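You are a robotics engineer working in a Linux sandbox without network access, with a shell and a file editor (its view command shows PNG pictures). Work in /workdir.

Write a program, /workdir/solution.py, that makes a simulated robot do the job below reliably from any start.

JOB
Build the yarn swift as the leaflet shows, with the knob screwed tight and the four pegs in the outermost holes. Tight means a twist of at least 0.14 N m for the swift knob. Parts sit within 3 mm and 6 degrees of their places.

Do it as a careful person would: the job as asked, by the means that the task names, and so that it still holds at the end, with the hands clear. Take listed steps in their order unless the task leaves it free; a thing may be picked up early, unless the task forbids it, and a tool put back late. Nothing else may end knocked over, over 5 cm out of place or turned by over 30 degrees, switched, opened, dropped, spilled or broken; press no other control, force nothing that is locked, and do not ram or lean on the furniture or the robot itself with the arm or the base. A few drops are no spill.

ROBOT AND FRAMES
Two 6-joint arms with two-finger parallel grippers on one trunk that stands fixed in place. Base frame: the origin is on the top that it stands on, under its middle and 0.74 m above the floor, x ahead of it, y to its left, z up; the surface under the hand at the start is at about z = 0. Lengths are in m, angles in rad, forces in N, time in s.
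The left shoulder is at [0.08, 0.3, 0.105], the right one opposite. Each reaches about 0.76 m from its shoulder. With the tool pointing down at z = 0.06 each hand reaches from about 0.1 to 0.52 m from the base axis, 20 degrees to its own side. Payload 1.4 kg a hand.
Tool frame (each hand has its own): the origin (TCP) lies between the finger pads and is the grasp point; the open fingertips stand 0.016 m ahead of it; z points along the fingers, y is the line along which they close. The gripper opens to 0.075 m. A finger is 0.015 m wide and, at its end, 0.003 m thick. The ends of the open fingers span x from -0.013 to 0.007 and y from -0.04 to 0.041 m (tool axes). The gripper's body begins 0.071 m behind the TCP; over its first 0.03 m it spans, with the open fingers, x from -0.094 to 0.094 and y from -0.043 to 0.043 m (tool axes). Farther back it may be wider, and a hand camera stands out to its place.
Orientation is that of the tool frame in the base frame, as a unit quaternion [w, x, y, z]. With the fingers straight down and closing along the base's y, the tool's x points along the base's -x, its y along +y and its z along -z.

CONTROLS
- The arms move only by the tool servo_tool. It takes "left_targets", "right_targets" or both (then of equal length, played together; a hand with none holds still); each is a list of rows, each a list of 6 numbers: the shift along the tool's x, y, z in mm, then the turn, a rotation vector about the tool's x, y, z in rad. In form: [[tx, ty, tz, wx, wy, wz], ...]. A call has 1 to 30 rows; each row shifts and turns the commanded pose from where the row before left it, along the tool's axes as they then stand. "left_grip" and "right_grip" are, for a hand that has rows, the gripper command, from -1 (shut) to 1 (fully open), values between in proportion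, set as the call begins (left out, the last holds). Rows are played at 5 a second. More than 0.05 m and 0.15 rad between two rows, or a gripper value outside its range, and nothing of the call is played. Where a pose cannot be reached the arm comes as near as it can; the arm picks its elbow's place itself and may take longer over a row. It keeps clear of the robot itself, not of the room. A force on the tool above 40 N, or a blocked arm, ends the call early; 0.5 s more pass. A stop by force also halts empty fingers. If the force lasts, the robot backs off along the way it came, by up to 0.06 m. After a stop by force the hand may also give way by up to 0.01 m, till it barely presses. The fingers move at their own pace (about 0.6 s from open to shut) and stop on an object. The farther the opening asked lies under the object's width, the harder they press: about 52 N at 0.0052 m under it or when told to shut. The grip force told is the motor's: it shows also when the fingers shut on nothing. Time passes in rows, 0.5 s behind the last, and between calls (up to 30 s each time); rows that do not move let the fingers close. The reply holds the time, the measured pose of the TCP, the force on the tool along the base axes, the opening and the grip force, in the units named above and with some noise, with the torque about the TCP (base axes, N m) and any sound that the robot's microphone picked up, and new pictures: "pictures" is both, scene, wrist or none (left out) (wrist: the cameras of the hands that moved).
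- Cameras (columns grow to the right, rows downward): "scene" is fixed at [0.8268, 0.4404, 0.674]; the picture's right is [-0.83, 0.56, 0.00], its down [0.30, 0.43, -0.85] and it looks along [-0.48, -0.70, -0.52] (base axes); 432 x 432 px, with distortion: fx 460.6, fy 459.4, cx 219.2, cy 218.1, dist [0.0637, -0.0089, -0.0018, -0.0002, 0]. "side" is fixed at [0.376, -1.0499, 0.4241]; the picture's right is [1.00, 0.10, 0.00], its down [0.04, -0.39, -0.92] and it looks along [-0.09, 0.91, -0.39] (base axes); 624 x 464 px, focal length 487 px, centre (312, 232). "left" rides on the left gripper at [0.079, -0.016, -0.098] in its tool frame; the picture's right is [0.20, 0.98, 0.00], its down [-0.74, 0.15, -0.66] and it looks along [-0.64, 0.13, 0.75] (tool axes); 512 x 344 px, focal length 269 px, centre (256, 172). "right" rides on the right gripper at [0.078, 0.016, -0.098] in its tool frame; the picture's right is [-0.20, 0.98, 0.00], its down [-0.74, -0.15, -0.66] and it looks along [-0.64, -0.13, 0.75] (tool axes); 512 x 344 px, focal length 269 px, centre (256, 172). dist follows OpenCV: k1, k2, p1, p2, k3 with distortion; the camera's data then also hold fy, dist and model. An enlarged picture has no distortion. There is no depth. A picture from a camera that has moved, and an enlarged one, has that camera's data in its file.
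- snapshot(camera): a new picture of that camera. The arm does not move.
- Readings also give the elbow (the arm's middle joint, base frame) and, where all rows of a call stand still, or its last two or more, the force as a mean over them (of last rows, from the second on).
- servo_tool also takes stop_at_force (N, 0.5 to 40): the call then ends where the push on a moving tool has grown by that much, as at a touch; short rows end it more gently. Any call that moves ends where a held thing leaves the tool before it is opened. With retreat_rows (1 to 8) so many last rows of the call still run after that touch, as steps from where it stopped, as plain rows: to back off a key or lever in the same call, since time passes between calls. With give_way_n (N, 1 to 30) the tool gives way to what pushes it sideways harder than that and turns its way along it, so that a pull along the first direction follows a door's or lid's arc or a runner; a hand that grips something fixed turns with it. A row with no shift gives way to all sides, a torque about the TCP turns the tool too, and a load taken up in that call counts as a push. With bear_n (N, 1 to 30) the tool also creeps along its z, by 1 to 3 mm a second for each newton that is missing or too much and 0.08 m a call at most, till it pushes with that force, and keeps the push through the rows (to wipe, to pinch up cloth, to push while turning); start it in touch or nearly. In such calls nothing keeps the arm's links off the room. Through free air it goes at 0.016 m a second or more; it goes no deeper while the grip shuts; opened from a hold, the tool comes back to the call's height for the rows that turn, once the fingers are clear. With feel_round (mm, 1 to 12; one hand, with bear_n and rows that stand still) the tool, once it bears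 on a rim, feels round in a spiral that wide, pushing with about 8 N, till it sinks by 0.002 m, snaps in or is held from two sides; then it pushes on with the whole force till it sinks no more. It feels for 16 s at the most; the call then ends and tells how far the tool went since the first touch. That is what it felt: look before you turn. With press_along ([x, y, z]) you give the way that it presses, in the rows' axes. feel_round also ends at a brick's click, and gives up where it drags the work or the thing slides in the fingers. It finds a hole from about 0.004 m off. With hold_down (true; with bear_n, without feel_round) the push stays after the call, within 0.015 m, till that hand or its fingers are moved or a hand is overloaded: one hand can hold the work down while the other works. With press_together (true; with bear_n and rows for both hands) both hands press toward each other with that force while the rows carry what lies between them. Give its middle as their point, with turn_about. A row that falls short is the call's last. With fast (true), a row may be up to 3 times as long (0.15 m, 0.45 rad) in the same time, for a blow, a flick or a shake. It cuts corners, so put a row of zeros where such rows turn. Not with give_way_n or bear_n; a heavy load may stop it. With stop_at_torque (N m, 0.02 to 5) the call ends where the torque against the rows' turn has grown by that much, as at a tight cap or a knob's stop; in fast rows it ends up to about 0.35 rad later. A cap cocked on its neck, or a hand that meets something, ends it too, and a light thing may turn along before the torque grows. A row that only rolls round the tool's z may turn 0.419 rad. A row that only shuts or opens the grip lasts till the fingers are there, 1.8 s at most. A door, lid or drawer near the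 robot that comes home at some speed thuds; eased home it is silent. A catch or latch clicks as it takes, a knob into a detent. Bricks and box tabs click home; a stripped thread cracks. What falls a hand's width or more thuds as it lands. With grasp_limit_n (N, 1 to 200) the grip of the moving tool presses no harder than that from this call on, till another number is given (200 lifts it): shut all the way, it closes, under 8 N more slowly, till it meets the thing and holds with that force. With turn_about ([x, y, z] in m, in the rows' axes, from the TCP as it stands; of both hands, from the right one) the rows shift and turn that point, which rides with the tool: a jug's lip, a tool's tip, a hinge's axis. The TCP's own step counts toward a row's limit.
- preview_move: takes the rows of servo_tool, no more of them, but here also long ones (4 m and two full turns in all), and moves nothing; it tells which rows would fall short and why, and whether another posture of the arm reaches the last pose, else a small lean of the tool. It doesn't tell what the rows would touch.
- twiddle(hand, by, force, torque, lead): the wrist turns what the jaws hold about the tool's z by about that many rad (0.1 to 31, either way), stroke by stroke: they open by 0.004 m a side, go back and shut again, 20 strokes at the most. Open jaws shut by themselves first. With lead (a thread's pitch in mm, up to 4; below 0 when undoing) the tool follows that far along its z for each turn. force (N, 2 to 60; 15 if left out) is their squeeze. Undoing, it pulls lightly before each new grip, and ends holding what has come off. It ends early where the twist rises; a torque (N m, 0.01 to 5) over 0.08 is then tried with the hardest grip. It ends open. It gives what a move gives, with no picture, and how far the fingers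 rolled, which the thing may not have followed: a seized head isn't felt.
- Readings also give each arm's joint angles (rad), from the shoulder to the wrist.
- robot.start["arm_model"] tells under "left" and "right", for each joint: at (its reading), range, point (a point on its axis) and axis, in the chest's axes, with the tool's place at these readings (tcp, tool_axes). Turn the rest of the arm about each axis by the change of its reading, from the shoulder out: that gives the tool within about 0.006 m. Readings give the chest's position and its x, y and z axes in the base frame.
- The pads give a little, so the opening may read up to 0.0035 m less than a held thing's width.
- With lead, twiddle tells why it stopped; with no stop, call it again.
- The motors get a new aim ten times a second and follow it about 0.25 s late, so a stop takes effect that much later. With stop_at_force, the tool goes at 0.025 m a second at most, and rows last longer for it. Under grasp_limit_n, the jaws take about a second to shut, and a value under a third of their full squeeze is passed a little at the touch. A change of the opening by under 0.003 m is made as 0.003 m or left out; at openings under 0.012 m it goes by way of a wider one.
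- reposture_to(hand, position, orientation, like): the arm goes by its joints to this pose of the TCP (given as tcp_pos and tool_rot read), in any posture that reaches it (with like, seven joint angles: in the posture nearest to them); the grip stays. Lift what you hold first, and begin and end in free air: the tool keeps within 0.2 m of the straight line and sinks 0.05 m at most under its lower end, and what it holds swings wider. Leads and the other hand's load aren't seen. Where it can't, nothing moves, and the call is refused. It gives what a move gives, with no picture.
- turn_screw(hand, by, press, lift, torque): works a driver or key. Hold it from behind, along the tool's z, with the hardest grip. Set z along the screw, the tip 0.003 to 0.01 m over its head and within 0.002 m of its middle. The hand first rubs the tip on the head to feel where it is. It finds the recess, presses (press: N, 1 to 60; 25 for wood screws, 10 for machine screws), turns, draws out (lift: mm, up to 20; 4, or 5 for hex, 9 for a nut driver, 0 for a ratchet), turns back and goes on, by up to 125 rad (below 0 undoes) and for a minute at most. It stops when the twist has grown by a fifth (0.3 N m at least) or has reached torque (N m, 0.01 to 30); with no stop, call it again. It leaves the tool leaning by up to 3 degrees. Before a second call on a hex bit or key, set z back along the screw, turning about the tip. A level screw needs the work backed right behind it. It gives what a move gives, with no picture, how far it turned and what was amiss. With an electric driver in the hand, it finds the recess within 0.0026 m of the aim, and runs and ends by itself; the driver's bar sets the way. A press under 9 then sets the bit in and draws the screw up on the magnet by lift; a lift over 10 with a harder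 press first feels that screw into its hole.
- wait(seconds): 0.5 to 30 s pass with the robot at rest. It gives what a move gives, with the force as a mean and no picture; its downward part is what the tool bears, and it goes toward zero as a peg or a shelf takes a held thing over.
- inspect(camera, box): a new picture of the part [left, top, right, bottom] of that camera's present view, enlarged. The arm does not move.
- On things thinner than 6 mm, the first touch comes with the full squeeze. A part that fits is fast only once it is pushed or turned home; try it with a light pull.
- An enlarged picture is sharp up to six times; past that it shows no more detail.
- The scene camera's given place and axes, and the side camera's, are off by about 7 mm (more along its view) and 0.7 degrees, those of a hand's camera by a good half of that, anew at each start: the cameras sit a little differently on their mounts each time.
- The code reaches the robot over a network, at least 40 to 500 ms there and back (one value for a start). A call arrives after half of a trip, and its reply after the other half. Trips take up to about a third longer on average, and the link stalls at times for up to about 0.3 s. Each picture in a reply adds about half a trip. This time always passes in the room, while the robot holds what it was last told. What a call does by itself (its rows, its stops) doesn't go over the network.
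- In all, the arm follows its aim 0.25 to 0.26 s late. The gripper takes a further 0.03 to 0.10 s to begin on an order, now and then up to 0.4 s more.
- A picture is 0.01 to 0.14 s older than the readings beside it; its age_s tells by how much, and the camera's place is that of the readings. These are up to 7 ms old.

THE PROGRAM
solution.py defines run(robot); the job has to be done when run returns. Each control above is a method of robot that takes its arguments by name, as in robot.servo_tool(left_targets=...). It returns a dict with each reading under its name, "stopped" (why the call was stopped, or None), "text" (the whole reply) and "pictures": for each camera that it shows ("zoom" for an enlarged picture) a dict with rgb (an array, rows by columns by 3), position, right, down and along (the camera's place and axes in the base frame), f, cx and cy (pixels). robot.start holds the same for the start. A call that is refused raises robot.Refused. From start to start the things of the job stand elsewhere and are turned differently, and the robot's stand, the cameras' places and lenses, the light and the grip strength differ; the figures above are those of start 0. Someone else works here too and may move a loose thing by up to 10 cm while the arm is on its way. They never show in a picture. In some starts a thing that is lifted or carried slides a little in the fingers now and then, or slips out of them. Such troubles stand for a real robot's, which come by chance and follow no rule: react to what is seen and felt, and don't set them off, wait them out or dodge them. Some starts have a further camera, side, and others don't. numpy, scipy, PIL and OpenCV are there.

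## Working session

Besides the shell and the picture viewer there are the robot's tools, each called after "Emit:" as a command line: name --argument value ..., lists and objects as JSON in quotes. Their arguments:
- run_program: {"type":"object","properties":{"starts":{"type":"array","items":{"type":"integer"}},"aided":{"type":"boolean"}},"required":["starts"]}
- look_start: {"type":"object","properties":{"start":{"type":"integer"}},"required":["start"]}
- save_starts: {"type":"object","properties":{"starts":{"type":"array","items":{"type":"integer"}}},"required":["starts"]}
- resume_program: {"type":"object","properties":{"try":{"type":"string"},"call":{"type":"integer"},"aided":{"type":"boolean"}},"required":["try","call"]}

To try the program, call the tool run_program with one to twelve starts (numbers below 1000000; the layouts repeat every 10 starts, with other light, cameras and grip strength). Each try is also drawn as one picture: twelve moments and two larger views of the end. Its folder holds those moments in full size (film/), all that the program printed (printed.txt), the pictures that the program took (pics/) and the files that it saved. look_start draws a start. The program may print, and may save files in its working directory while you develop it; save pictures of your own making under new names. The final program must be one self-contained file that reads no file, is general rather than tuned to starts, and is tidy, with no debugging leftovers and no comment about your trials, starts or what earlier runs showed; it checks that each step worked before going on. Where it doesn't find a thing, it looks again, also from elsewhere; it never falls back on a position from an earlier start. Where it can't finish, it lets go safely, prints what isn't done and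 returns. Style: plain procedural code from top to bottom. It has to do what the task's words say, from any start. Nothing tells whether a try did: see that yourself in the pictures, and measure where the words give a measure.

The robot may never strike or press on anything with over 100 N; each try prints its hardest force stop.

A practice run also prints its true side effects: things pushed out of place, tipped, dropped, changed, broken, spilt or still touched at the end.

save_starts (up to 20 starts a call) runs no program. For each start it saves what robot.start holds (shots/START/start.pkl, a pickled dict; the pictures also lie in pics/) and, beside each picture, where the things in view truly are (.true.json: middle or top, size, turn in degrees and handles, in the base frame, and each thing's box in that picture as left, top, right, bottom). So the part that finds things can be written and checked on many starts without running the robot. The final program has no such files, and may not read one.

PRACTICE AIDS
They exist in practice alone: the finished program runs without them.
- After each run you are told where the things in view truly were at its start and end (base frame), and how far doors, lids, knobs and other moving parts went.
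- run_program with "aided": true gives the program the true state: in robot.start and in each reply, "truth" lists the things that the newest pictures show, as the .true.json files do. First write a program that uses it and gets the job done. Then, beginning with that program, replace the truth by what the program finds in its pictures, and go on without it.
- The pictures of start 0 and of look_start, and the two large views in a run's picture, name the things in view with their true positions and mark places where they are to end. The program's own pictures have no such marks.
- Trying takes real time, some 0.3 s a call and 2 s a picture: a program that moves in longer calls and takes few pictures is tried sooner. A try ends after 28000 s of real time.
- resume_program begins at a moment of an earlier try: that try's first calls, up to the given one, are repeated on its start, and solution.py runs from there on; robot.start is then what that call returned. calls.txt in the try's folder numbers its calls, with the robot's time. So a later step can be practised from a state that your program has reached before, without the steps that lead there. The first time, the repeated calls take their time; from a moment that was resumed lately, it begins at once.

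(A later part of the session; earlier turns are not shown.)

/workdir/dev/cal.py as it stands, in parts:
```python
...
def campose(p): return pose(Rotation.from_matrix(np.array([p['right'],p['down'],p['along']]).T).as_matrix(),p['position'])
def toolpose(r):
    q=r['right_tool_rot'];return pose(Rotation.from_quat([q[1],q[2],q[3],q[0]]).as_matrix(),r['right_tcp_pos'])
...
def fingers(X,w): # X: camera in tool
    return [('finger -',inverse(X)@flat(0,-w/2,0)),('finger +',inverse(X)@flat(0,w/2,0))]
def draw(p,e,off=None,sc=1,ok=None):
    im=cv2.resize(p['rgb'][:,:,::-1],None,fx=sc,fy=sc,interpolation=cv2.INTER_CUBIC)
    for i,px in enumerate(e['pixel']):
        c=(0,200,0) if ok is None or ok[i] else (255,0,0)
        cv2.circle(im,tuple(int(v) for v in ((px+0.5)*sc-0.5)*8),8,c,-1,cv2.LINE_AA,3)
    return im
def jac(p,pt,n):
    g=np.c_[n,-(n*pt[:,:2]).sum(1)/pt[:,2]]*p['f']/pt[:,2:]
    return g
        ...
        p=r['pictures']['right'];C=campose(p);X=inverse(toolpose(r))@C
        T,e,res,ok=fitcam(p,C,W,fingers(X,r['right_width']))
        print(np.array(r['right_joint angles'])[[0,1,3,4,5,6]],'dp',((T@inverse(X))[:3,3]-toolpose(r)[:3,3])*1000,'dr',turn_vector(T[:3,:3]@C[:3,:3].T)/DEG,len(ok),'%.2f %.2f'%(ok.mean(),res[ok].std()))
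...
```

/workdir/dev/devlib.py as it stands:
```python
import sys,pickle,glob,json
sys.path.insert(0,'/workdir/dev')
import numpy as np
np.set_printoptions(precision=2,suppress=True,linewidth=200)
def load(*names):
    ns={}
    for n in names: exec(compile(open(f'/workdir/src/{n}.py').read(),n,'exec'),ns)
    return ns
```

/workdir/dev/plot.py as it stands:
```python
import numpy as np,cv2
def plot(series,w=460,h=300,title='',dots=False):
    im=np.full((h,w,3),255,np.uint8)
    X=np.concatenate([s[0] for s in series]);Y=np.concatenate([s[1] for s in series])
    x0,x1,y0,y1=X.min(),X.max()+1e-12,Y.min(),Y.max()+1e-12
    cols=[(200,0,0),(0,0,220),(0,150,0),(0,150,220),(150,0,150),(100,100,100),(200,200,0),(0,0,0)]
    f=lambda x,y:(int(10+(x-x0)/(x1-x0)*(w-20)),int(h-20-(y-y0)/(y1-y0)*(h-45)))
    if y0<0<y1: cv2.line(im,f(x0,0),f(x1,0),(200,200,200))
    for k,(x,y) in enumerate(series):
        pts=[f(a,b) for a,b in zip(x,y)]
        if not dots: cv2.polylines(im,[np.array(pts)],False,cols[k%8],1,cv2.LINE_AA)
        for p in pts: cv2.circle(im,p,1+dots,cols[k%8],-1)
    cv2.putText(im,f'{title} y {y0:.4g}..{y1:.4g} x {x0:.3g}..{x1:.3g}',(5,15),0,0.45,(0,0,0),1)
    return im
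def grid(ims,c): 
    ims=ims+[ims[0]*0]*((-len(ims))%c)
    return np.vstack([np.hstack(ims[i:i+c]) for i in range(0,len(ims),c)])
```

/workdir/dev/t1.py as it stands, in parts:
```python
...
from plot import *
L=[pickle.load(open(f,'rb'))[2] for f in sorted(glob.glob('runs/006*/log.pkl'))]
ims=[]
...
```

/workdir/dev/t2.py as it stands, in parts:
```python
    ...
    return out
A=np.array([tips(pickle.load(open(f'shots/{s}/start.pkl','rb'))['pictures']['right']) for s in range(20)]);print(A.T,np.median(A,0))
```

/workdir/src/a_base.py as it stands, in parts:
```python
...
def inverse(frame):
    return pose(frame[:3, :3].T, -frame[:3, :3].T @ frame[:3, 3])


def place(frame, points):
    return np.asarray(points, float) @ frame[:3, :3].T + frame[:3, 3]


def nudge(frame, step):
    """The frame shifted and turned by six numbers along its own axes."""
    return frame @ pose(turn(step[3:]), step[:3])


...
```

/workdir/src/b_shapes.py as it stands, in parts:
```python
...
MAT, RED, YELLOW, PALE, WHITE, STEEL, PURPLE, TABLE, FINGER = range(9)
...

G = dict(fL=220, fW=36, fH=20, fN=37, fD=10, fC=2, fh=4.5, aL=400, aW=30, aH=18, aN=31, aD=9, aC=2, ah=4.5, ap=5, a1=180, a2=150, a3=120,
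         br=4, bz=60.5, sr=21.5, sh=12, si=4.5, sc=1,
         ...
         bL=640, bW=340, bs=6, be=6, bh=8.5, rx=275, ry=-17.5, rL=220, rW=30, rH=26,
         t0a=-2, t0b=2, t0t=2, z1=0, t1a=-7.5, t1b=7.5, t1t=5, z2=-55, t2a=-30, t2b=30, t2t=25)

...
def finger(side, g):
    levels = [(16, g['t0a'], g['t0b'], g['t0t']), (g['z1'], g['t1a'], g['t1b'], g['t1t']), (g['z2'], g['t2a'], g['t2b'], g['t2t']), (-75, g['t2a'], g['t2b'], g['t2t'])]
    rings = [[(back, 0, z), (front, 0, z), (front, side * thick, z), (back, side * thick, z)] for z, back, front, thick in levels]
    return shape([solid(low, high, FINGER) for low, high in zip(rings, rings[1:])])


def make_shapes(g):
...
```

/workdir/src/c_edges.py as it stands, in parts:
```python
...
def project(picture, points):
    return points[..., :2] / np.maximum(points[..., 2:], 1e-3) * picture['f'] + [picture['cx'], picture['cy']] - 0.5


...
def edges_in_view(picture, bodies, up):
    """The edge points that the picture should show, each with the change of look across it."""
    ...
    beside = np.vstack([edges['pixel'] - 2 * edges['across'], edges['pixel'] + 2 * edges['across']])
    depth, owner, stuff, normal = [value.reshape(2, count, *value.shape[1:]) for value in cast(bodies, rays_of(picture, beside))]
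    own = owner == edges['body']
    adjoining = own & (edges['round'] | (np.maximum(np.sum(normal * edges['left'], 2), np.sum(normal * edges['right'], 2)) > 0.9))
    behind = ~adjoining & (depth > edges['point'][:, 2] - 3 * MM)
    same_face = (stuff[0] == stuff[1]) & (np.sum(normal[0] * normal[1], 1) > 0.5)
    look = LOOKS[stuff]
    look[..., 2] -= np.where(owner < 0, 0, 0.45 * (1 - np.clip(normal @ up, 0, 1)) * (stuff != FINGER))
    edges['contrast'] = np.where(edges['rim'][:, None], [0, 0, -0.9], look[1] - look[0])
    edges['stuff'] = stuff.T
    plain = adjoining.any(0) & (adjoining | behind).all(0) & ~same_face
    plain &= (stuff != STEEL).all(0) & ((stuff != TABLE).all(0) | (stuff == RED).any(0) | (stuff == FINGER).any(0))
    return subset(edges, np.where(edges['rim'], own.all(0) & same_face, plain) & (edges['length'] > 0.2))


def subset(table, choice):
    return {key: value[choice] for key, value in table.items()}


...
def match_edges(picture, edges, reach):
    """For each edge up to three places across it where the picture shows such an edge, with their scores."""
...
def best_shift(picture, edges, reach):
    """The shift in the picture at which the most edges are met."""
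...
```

View /workdir/pics/a.png

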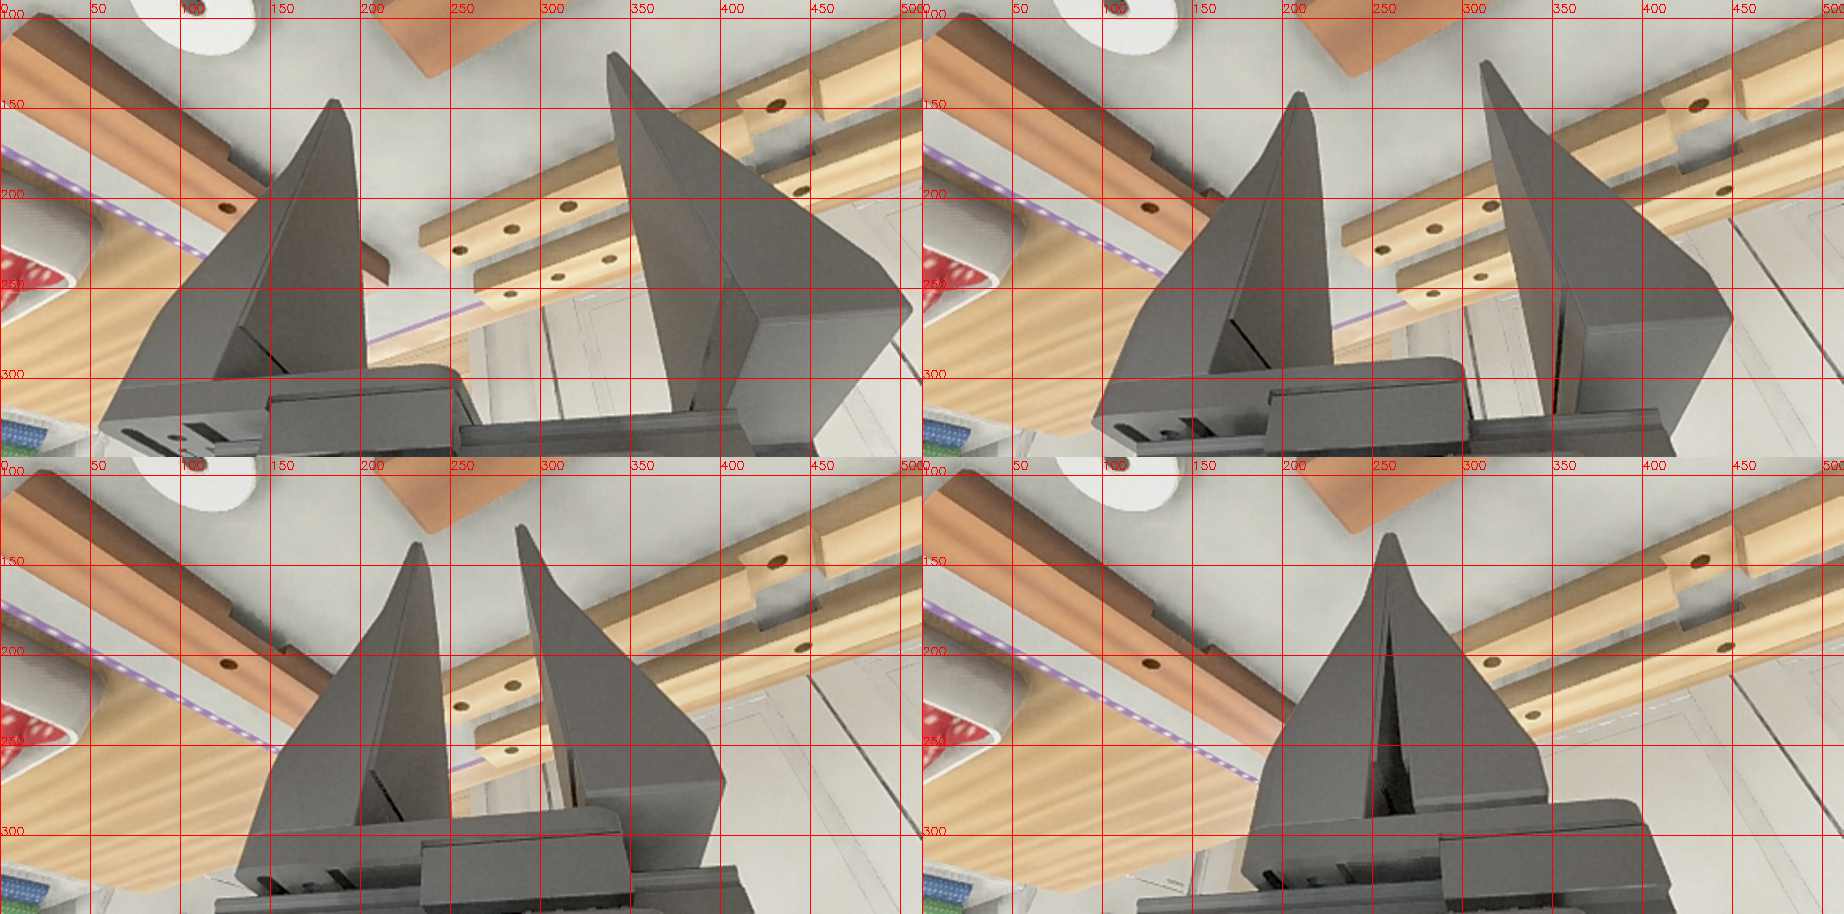

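```bash
cd /workdir; cat > dev/t3.py <<'E'
from cal import *
from scipy.optimize import least_squares
st,log,_=pickle.load(open('runs/006_start14/log.pkl','rb'))
p=st['pictures']['right'];X=inverse(toolpose(st))@campose(p);print(X*[1,1,1,1000])
for name,obs in dict(tipR=[(75,340,119),(26,289,127),(0,262,136)],tipL=[(-75,185,145),(-49,209,141),(-26,232,137),(0,258,136)],kink=[(49,340,160),(0,276,170)],kinkL=[(-26,213,176),(0,244,173),(-75,160,183)],co=[(75,506,261),(49,450,266),(26,403,270),(0,348,277)],ci=[(75,423,266),(49,370,271),(26,325,275)],uk=[(75,489,235),(49,438,242),(26,393,247),(0,342,250)],back=[(-75,194,162),(-49,217,157),(-26,239,153)]).items():
    o=np.array(obs,float)
    r=least_squares(lambda x:(project(p,place(inverse(X),(x+np.outer(o[:,0]/2,[0,1,0]))*MM))-o[:,1:]).ravel(),[0,0,0]);print(name,r.x,np.abs(r.fun).max())
E
python3 dev/t3.py
```

```text
[[  -0.2    -0.74   -0.64   78.64]
 [   0.98   -0.15   -0.13   16.  ]
 [  -0.     -0.66    0.75  -96.36]
 [   0.      0.      0.   1000.  ]]
tipR [ 7.16  4.54 14.97] 2.5707492119815925
tipL [ 7.79  2.43 14.75] 2.654536678699202
kink [  9.86   9.98 -16.78] 0.02177482186243651
kinkL [  7.16  -3.96 -11.35] 1.5763517976697017
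co [  7.9   26.54 -61.19] 1.6731856086898347
ci [  8.54   7.39 -60.66] 0.4505863811946256
uk [  8.72  26.63 -54.37] 1.5351465148466161
back [-1.73  3.71 13.82] 0.8373097315899827
```

```bash
cd /workdir; python3 - <<'E'
s=open('src/b_shapes.py').read()
s=s.replace("a2=150, a3=120","a2=145, a3=110")
s=s.replace("t0a=-2, t0b=2, t0t=2, z1=0, t1a=-7.5, t1b=7.5, t1t=5, z2=-55, t2a=-30, t2b=30, t2t=25)","t0a=-6, t0b=3, t0t=1.6, z1=-13, t1a=-16, t1b=4, t1t=6, z2=-54, t2a=-45, t2b=4, t2t=22)")
s=s.replace("(-75, g['t2a'], g['t2b'], g['t2t'])","(-71, g['t2a'], g['t2b'], g['t2t'])")
open('src/b_shapes.py','w').write(s)
E
cat > dev/calf.py <<'E'
from cal import *
import scipy.sparse as sp
D=[] # (start id, picture, width, X)
for s in range(20):
    st=pickle.load(open(f'shots/{s}/start.pkl','rb'));p=st['pictures']['right'];D.append((s,p,st['right_width'],inverse(toolpose(st))@campose(p)))
for f in glob.glob('runs/006*/log.pkl'):
    s=int(f.split('start')[1].split('/')[0]);st,log,_=pickle.load(open(f,'rb'));X=D[s][3]
    for r in log[-9:-1]:
        if 'right_width' in r: w=r['right_width']
        for p in r['pictures'].values(): D.append((s,p,w,X))
keys=['t0a','t0b','t0t','z1','t1a','t1b','t1t','z2','t2a','t2b','t2t'];g=dict(G);off=np.zeros((20,6))
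def ed(p,F,S):
    e=edges_in_view(p,[(S[n],P) for n,P in F],-F[0][1][:3,2]);e=subset(e,(e['local'][:,2]>-0.05)&(e['stuff']!=FINGER).any(1))
    e['contrast']=np.sign(e['contrast'][:,2:])*np.array([0.1,0.2,1.0]);return e
for it,reach in enumerate([25,12,8,6,4,3,3,3,3]):
    S=make_shapes(g);Sd=[make_shapes({**g,k:g[k]+1e-4}) for k in keys]
    n=len(keys)+120;H=np.zeros((n,n));b=np.zeros(n);rs=[]
    for s,p,w,X in D:
        Xs=inverse(nudge(np.eye(4),off[s]))@X;F=fingers(Xs,w);e=ed(p,F,S)
        if reach>20:
            if w>0.07 and p['f']<300 and not off[s].any():
                sh=best_shift(p,subset(e,e['local'][:,2]>-0.015),25);off[s,:3]=X[:3,:3]@np.r_[sh/p['f']*0.135,0]
            continue
        o,sc=match_edges(p,e,reach);scale=reach/4
        ww=sc/(1+(o/scale)**2)**2;j=ww.argmax(1);ii=np.arange(len(j));r=o[ii,j];ww=ww[ii,j]/scale**2;rs.append(r[ww>0])
        gg=jac(p,e['point'],e['across'])@Xs[:3,:3].T;pt=place(Xs,e['point']);Jm=np.zeros((len(r),n))
        Jm[:,len(keys)+6*s:len(keys)+6*s+6]=np.c_[gg,np.cross(pt,gg)]
        for k in range(len(keys)):
            for bi,(nm,_) in enumerate(F):
                m=e['body']==bi;Jm[m,k]=((Sd[k][nm]['point']-S[nm]['point'])[e['index'][m]]*gg[m]).sum(1)/1e-4
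        H+=Jm.T@(Jm*ww[:,None]);b+=Jm.T@(ww*r)
    if reach>20: continue
    pr=np.r_[np.full(len(keys),1/3.**2),np.tile(1/np.repeat([0.003,0.004],3)**2,20)*4]
    d=np.linalg.solve(H+np.diag(pr),b-pr*np.r_[np.zeros(len(keys)),off.ravel()])
    for k,v in zip(keys,d): g[k]+=v
    off+=d[len(keys):].reshape(20,6);rs=np.concatenate(rs)
    print({k:round(float(g[k]),2) for k in keys},np.median(abs(rs)))
print((off*np.repeat([1000,1/DEG],3)).T, off.mean(0)*1000, off.std(0)*1000)
ims=[]
for s,p,w,X in D[:3]+D[20:29]:
    ims.append(draw(p,ed(p,fingers(inverse(nudge(np.eye(4),off[s]))@X,w),S)))
cv2.imwrite('pics/a.png',grid(ims,4));pickle.dump(off,open('dev/off.pkl','wb'))
print(np.array([d[3][:3,3]*1000 for d in D[:20]]).T)
E
python3 dev/calf.py
```

```text
{'t0a': -2.4, 't0b': 6.58, 't0t': 2.06, 'z1': -9.86, 't1a': -20.19, 't1b': 6.94, 't1t': 6.25, 'z2': -52.75, 't2a': -46.49, 't2b': 7.78, 't2t': 22.5} 2.516476795382152
{'t0a': -3.35, 't0b': 6.57, 't0t': 2.29, 'z1': -9.63, 't1a': -23.35, 't1b': 7.2, 't1t': 6.14, 'z2': -52.66, 't2a': -46.55, 't2b': 8.02, 't2t': 22.61} 1.1052007877119117
{'t0a': -4.26, 't0b': 6.47, 't0t': 2.48, 'z1': -9.24, 't1a': -24.31, 't1b': 7.21, 't1t': 6.04, 'z2': -52.61, 't2a': -46.64, 't2b': 8.07, 't2t': 22.63} 0.7790834382017353
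{'t0a': -4.75, 't0b': 6.37, 't0t': 2.62, 'z1': -9.11, 't1a': -24.66, 't1b': 7.17, 't1t': 6.04, 'z2': -52.7, 't2a': -46.41, 't2b': 8.07, 't2t': 22.7} 0.6185106155384972
{'t0a': -4.96, 't0b': 6.29, 't0t': 2.72, 'z1': -9.07, 't1a': -24.83, 't1b': 7.1, 't1t': 6.1, 'z2': -52.84, 't2a': -46.05, 't2b': 8.05, 't2t': 22.81} 0.5081874947379157
{'t0a': -5.07, 't0b': 6.22, 't0t': 2.8, 'z1': -9.06, 't1a': -24.94, 't1b': 7.0, 't1t': 6.19, 'z2': -52.95, 't2a': -45.74, 't2b': 8.03, 't2t': 22.91} 0.45284597205796606
{'t0a': -5.11, 't0b': 6.17, 't0t': 2.85, 'z1': -9.05, 't1a': -25.0, 't1b': 6.88, 't1t': 6.3, 'z2': -53.05, 't2a': -45.47, 't2b': 8.03, 't2t': 22.99} 0.4207170163226359
{'t0a': -5.13, 't0b': 6.13, 't0t': 2.88, 'z1': -9.05, 't1a': -25.05, 't1b': 6.75, 't1t': 6.42, 'z2': -53.13, 't2a': -45.24, 't2b': 8.03, 't2t': 23.05} 0.3973598908645961
[[-6.16  2.51  1.62 -0.28  3.74  1.47 -5.15  2.83 -4.34  0.8  -1.46 -0.88  1.97  4.7   0.91  0.77 -0.17 -2.72 -0.21  0.06]
 [-0.47  2.74  0.13  1.15  2.78 -4.07  1.45 -1.78 -1.27 -2.44 -0.22 -4.07 -1.25  3.88  2.91  2.38 -4.77 -4.51 -0.93  0.46]
 [ 0.43 -0.95 -0.17 -3.95 -2.02 -0.37  1.16 -3.62 -2.79 -4.28 -2.35  2.36 -1.24 -1.72  1.12  0.66 -1.42  2.19 -2.71 -0.48]
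 [ 0.05 -0.04  0.06  0.11 -0.07 -0.    0.01  0.02  0.15 -0.    0.11  0.15  0.12 -0.01 -0.29  0.12  0.03 -0.08  0.1   0.02]
 [-0.06 -0.02  0.03  0.08  0.03  0.02 -0.    0.01 -0.04 -0.01  0.02  0.05  0.02 -0.02  0.09  0.04  0.01 -0.11  0.02  0.01]
 [-0.01  0.01 -0.03 -0.04  0.03  0.01 -0.02 -0.   -0.2   0.   -0.06 -0.18 -0.06  0.    0.2  -0.07 -0.01 -0.05 -0.05 -0.02]] [ 0.   -0.39 -1.01  0.51  0.12 -0.49] [2.78 2.59 1.91 1.74 0.77 1.37]
[[ 78.31  78.64  78.68  78.44  78.65  78.39  78.72  78.74  78.78  79.03  78.35  78.25  78.24  78.68  78.64  78.48  78.71  78.65  78.85  78.64]
 [ 16.47  15.91  16.16  16.21  16.51  16.06  16.27  16.2   16.06  16.11  16.61  16.21  16.41  16.16  16.    16.65  15.96  16.71  16.21  15.91]
 [-96.59 -96.69 -96.82 -96.54 -96.75 -97.32 -96.79 -96.24 -96.77 -96.11 -96.89 -96.7  -96.29 -96.79 -96.36 -96.61 -96.49 -96.54 -96.87 -96.47]]
```

View /workdir/pics/a.png

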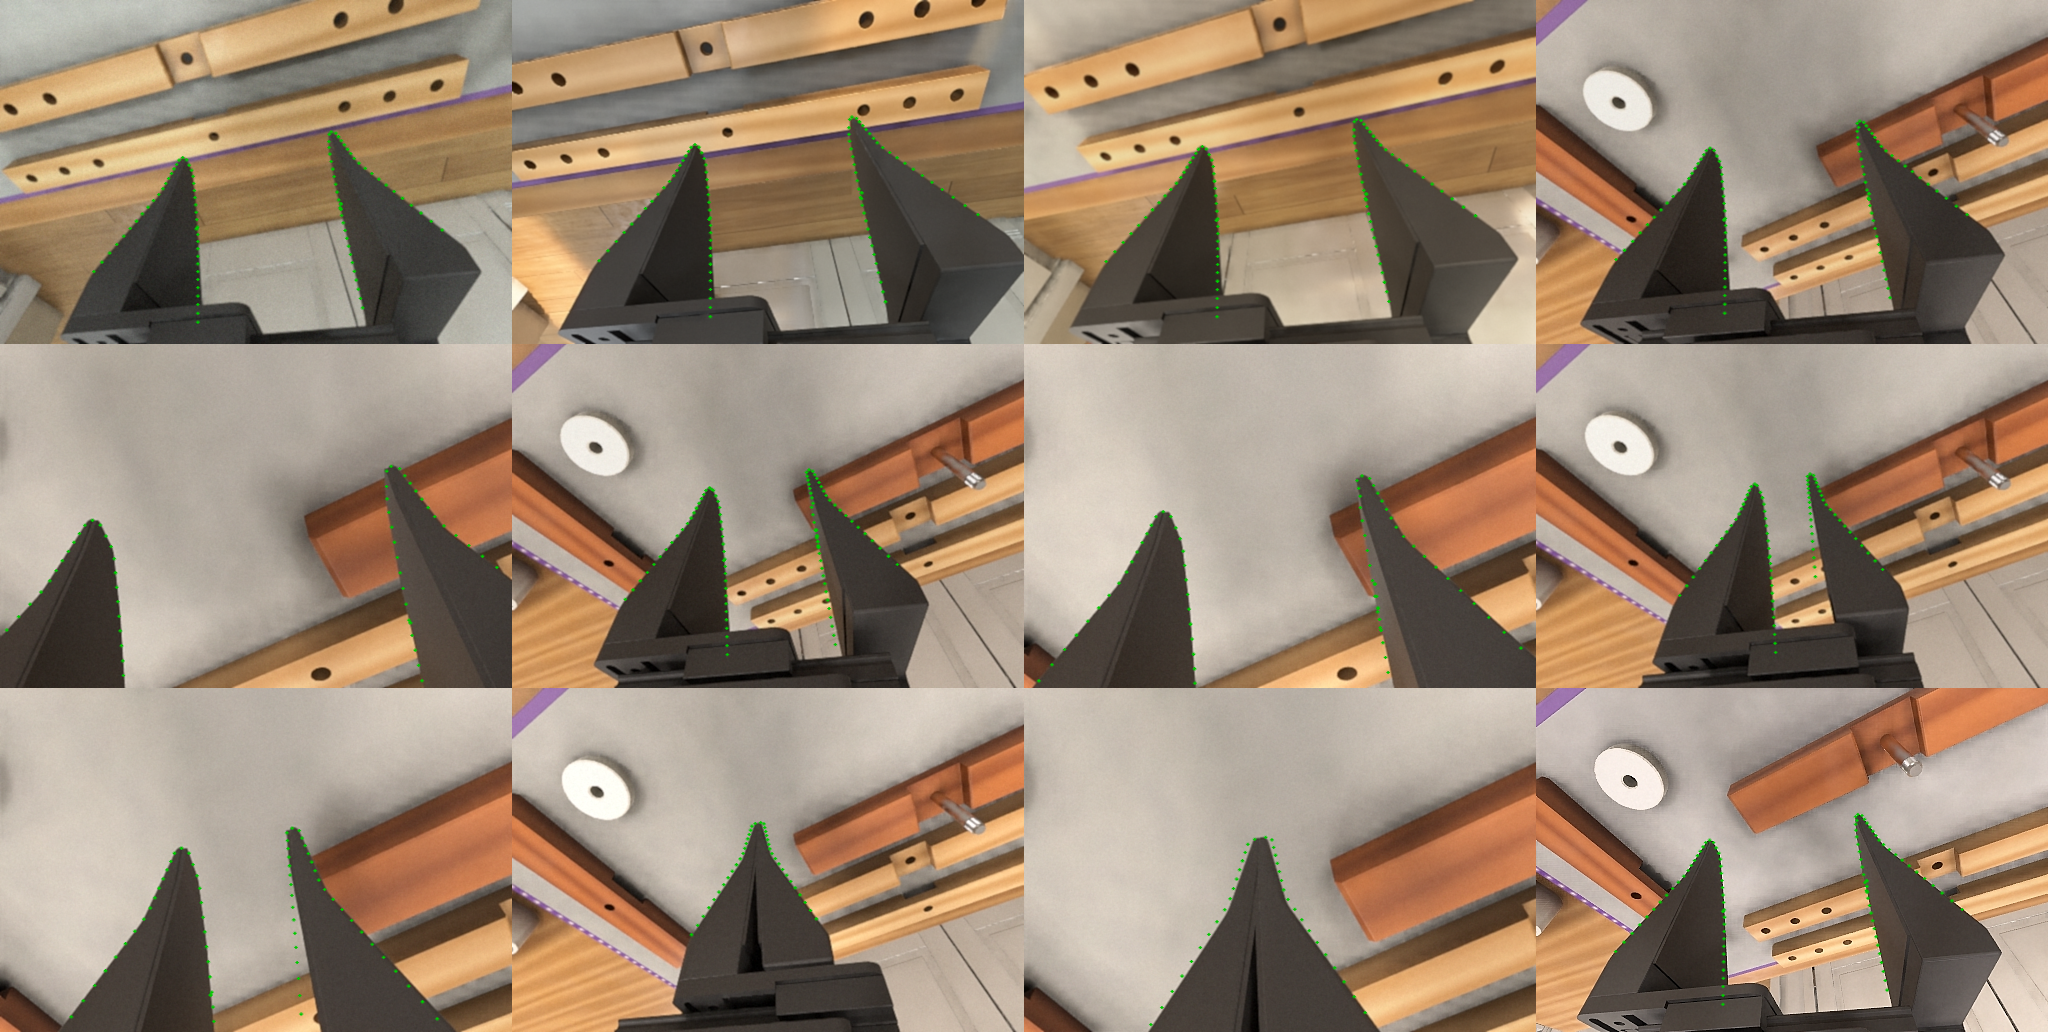

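```bash
cd /workdir && ls && ls src dev runs && cat src/a_base.py src/b_shapes.py
```

```text
dev
kin.py
mm.py
mont.py
pics
runs
shots
show.py
solution.py
src
start0
dev:
cal.py
calf.py
devlib.py
off.pkl
plot.py
t1.py
t2.py
t3.py
xlib.py

runs:
002_start2
003_start0
004_start0
005_start0
005_start2
005_start3
005_start8
006_start0
006_start11
006_start14
006_start17
006_start3
006_start8

src:
a_base.py
b_shapes.py
c_edges.py
import cv2
import numpy as np
from scipy.spatial.transform import Rotation

UP = np.array([0.0, 0.0, 1.0])
MM = 0.001
DEG = np.pi / 180


class GiveUp(Exception):
    """A step that cannot be finished."""


# ---------------------------------------------------------------- poses

def turn(vector):
    return Rotation.from_rotvec(vector).as_matrix()


def turn_vector(rotation):
    return Rotation.from_matrix(rotation).as_rotvec()


def pose(rotation, position):
    frame = np.eye(4)
    frame[:3, :3], frame[:3, 3] = rotation, position
    return frame


def flat(x, y, z, yaw=0.0):
    return pose(turn(UP * yaw), [x, y, z])


def inverse(frame):
    return pose(frame[:3, :3].T, -frame[:3, :3].T @ frame[:3, 3])


def place(frame, points):
    return np.asarray(points, float) @ frame[:3, :3].T + frame[:3, 3]


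def nudge(frame, step):
    """The frame shifted and turned by six numbers along its own axes."""
    return frame @ pose(turn(step[3:]), step[:3])


def step_between(first, second):
    """The six numbers that nudge the first frame onto the second."""
    gap = inverse(first) @ second
    return np.r_[gap[:3, 3], turn_vector(gap[:3, :3])]


def yaw_of(frame):
    return np.arctan2(frame[1, 0], frame[0, 0])


def wrap(angle, period=2 * np.pi):
    return (angle + period / 2) % period - period / 2


def unit(vectors):
    return vectors / np.maximum(np.linalg.norm(vectors, axis=-1, keepdims=True), 1e-12)


# ---------------------------------------------------------------- the shapes of the kit and the fingers

# What things are made of, and how that looks: log red/green, log green/blue, log brightness.
MAT, RED, YELLOW, PALE, WHITE, STEEL, PURPLE, TABLE, FINGER = range(9)
LOOKS = np.array([[0, 0, 0], [0.55, 0.45, -0.2], [0.22, 0.42, 0.3], [0.1, 0.4, 0.2], [0, 0, 0.5], [0, 0, 0.3],
                  [0.3, -0.45, -0.3], [0.3, 0.45, 0], [0, 0, -0.9]])

G = dict(fL=220, fW=36, fH=20, fN=37, fD=10, fC=2, fh=4.5, aL=400, aW=30, aH=18, aN=31, aD=9, aC=2, ah=4.5, ap=5, a1=180, a2=145, a3=110,
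         br=4, bz=60.5, sr=21.5, sh=12, si=4.5, sc=1,
         kr0=11, kz0=7, kr1=16, kz1=10, kz2=18, kr3=13, kz3=21.5, kr4=6, kz4=23,
         pr0=4.5, pz0=16, pr=8, pz1=76, pr2=6, pz2=79, pr3=8.5, pz3=84, pr4=5, pz4=92,
         bL=640, bW=340, bs=6, be=6, bh=8.5, rx=275, ry=-17.5, rL=220, rW=30, rH=26,
         t0a=-6, t0b=3, t0t=1.6, z1=-13, t1a=-16, t1b=4, t1t=6, z2=-54, t2a=-45, t2b=4, t2t=22)


def solid(low, high, stuff):
    """The convex body between two rings of corners: its planes, and points along its edges."""
    count = len(low)
    corners = np.vstack([low, high]) * MM
    ring, after = np.arange(count), (np.arange(count) + 1) % count
    faces = [corners[[i, j, count + j, count + i]] for i, j in zip(ring, after)] + [corners[:count], corners[count:]]
    middle = corners.mean(0)
    normals = unit(np.array([np.cross(face, np.roll(face, -1, 0)).sum(0) for face in faces]))
    centres = np.array([face.mean(0) for face in faces])
    normals *= np.sign(np.sum(normals * (centres - middle), 1))[:, None]
    edges = []
    for i, j in zip(ring, after):
        for a, b, left, right in ((j, count + j, i, j), (i, j, i, count), (count + i, count + j, i, count + 1)):
            length = np.linalg.norm(corners[b] - corners[a])
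            pieces = int(np.ceil(round(length / MM) / 4.01 + 0.01))
            for share in (np.arange(pieces) + 0.5) / pieces:
                edges.append(np.r_[corners[a] + share * (corners[b] - corners[a]), (corners[b] - corners[a]) / pieces,
                                   normals[left], normals[right], count > 8])
    return dict(normals=normals, offsets=np.sum(normals * centres, 1), middle=middle, stuff=stuff, corners=corners,
                radius=np.linalg.norm(corners - middle, axis=1).max(), edges=np.array(edges))


def slab(outline, width, stuff, y=0.0):
    """An outline of x and z, drawn out along y."""
    return solid(*[[(x, y + side * width / 2, z) for x, z in outline] for side in (-1, 1)], stuff)


def block(x0, x1, z0, z1, width, stuff, y=0.0):
    return slab([(x0, z0), (x1, z0), (x1, z1), (x0, z1)], width, stuff, y)


def circle(radius, z, x=0.0, count=24):
    angles = np.arange(count) * 2 * np.pi / count
    return np.c_[x + radius * np.cos(angles), radius * np.sin(angles), np.full(count, float(z))]


def lathe(profile, stuff):
    """A turned body from pairs of radius and height."""
    return [solid(circle(*low), circle(*high), stuff) for low, high in zip(profile, profile[1:]) if high[1] > low[1]]


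def bar(length, width, height, notch, depth, bevel, notch_up, stuff):
    def level(z):
        return z if notch_up else height - z
    end, gap = length / 2, notch / 2
    outline = [(gap, 0), (end, 0), (end, height - bevel), (end - bevel, height), (gap, height)]
    return [slab([(side * x, level(z)) for x, z in outline], width, stuff) for side in (-1, 1)] + [
        block(-gap, gap, level(0), level(height - depth), width, stuff)]


def shape(solids, holes=()):
    """Solids and holes (x, z, radius) with all their edge points in one table."""
    rims = []
    for x, z, radius in holes:
        spokes = circle(1, 0, count=12)
        rims.append(np.c_[(spokes * radius + [x, 0, z]) * MM, np.cross(UP, spokes) * radius * MM / 2,
                          np.tile(UP, (12, 1)), -spokes, np.full(12, 2)])
    table = np.vstack([body['edges'] for body in solids] + rims)
    return dict(solids=solids, point=table[:, :3], tangent=table[:, 3:6], left=table[:, 6:9], right=table[:, 9:12],
                round=table[:, 12] == 1, rim=table[:, 12] == 2)


def finger(side, g):
    levels = [(16, g['t0a'], g['t0b'], g['t0t']), (g['z1'], g['t1a'], g['t1b'], g['t1t']), (g['z2'], g['t2a'], g['t2b'], g['t2t']), (-71, g['t2a'], g['t2b'], g['t2t'])]
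    rings = [[(back, 0, z), (front, 0, z), (front, side * thick, z), (back, side * thick, z)] for z, back, front, thick in levels]
    return shape([solid(low, high, FINGER) for low, high in zip(rings, rings[1:])])


def make_shapes(g):
    foot = [g[k] for k in ('fL', 'fW', 'fH', 'fN', 'fD', 'fC')]
    arm = [g[k] for k in ('aL', 'aW', 'aH', 'aN', 'aD', 'aC')]
    peg_holes = [(side * g[k], g['aH'], g['ap']) for side in (-1, 1) for k in ('a1', 'a2', 'a3')]
    x, y = g['bL'] / 2, g['bW'] / 2
    return {
        'foot': shape(bar(*foot, True, RED) + lathe([(g['br'], g['fH'] - g['fD']), (g['br'], g['bz'])], STEEL)),
        'cross foot': shape(bar(*foot, False, RED), [(0, g['fH'], g['fh'])]),
        'lower arm': shape(bar(*arm, True, YELLOW), peg_holes + [(0, g['aH'] - g['aD'], g['ah'])]),
        'upper arm': shape(bar(*arm, False, YELLOW), peg_holes + [(0, g['aH'], g['ah'])]),
        'spacer': shape(lathe([(g['sr'], 0), (g['sr'], g['sh'])], WHITE), [(0, g['sh'], g['si'])]),
        'knob': shape(lathe([(g['kr0'], 0), (g['kr0'], g['kz0']), (g['kr1'], g['kz1']), (g['kr1'], g['kz2']), (g['kr3'], g['kz3']), (g['kr4'], g['kz4'])], RED)),
        'peg': shape(lathe([(g['pr0'], 0), (g['pr0'], g['pz0']), (g['pr'], g['pz0']), (g['pr'], g['pz1']), (g['pr2'], g['pz2']), (g['pr3'], g['pz3']), (g['pr4'], g['pz4'])], RED)),
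        'board': shape([block(g['be'] - x, x - g['be'], 0, 8, 2 * (y - g['bs']), MAT)]
                       + [block(side * x, side * (x - g['be']), 0, g['bh'], 2 * y, PURPLE) for side in (-1, 1)]
                       + [block(g['be'] - x, x - g['be'], 0, g['bh'], g['bs'], PURPLE, side * (y - g['bs'] / 2)) for side in (-1, 1)]),
        'rack': shape([block(-g['rL'] / 2, g['rL'] / 2, 0, g['rH'] - 8, g['rW'], PALE)]),
        'finger -': finger(-1, g), 'finger +': finger(1, g)}


SHAPES = make_shapes(G)
```

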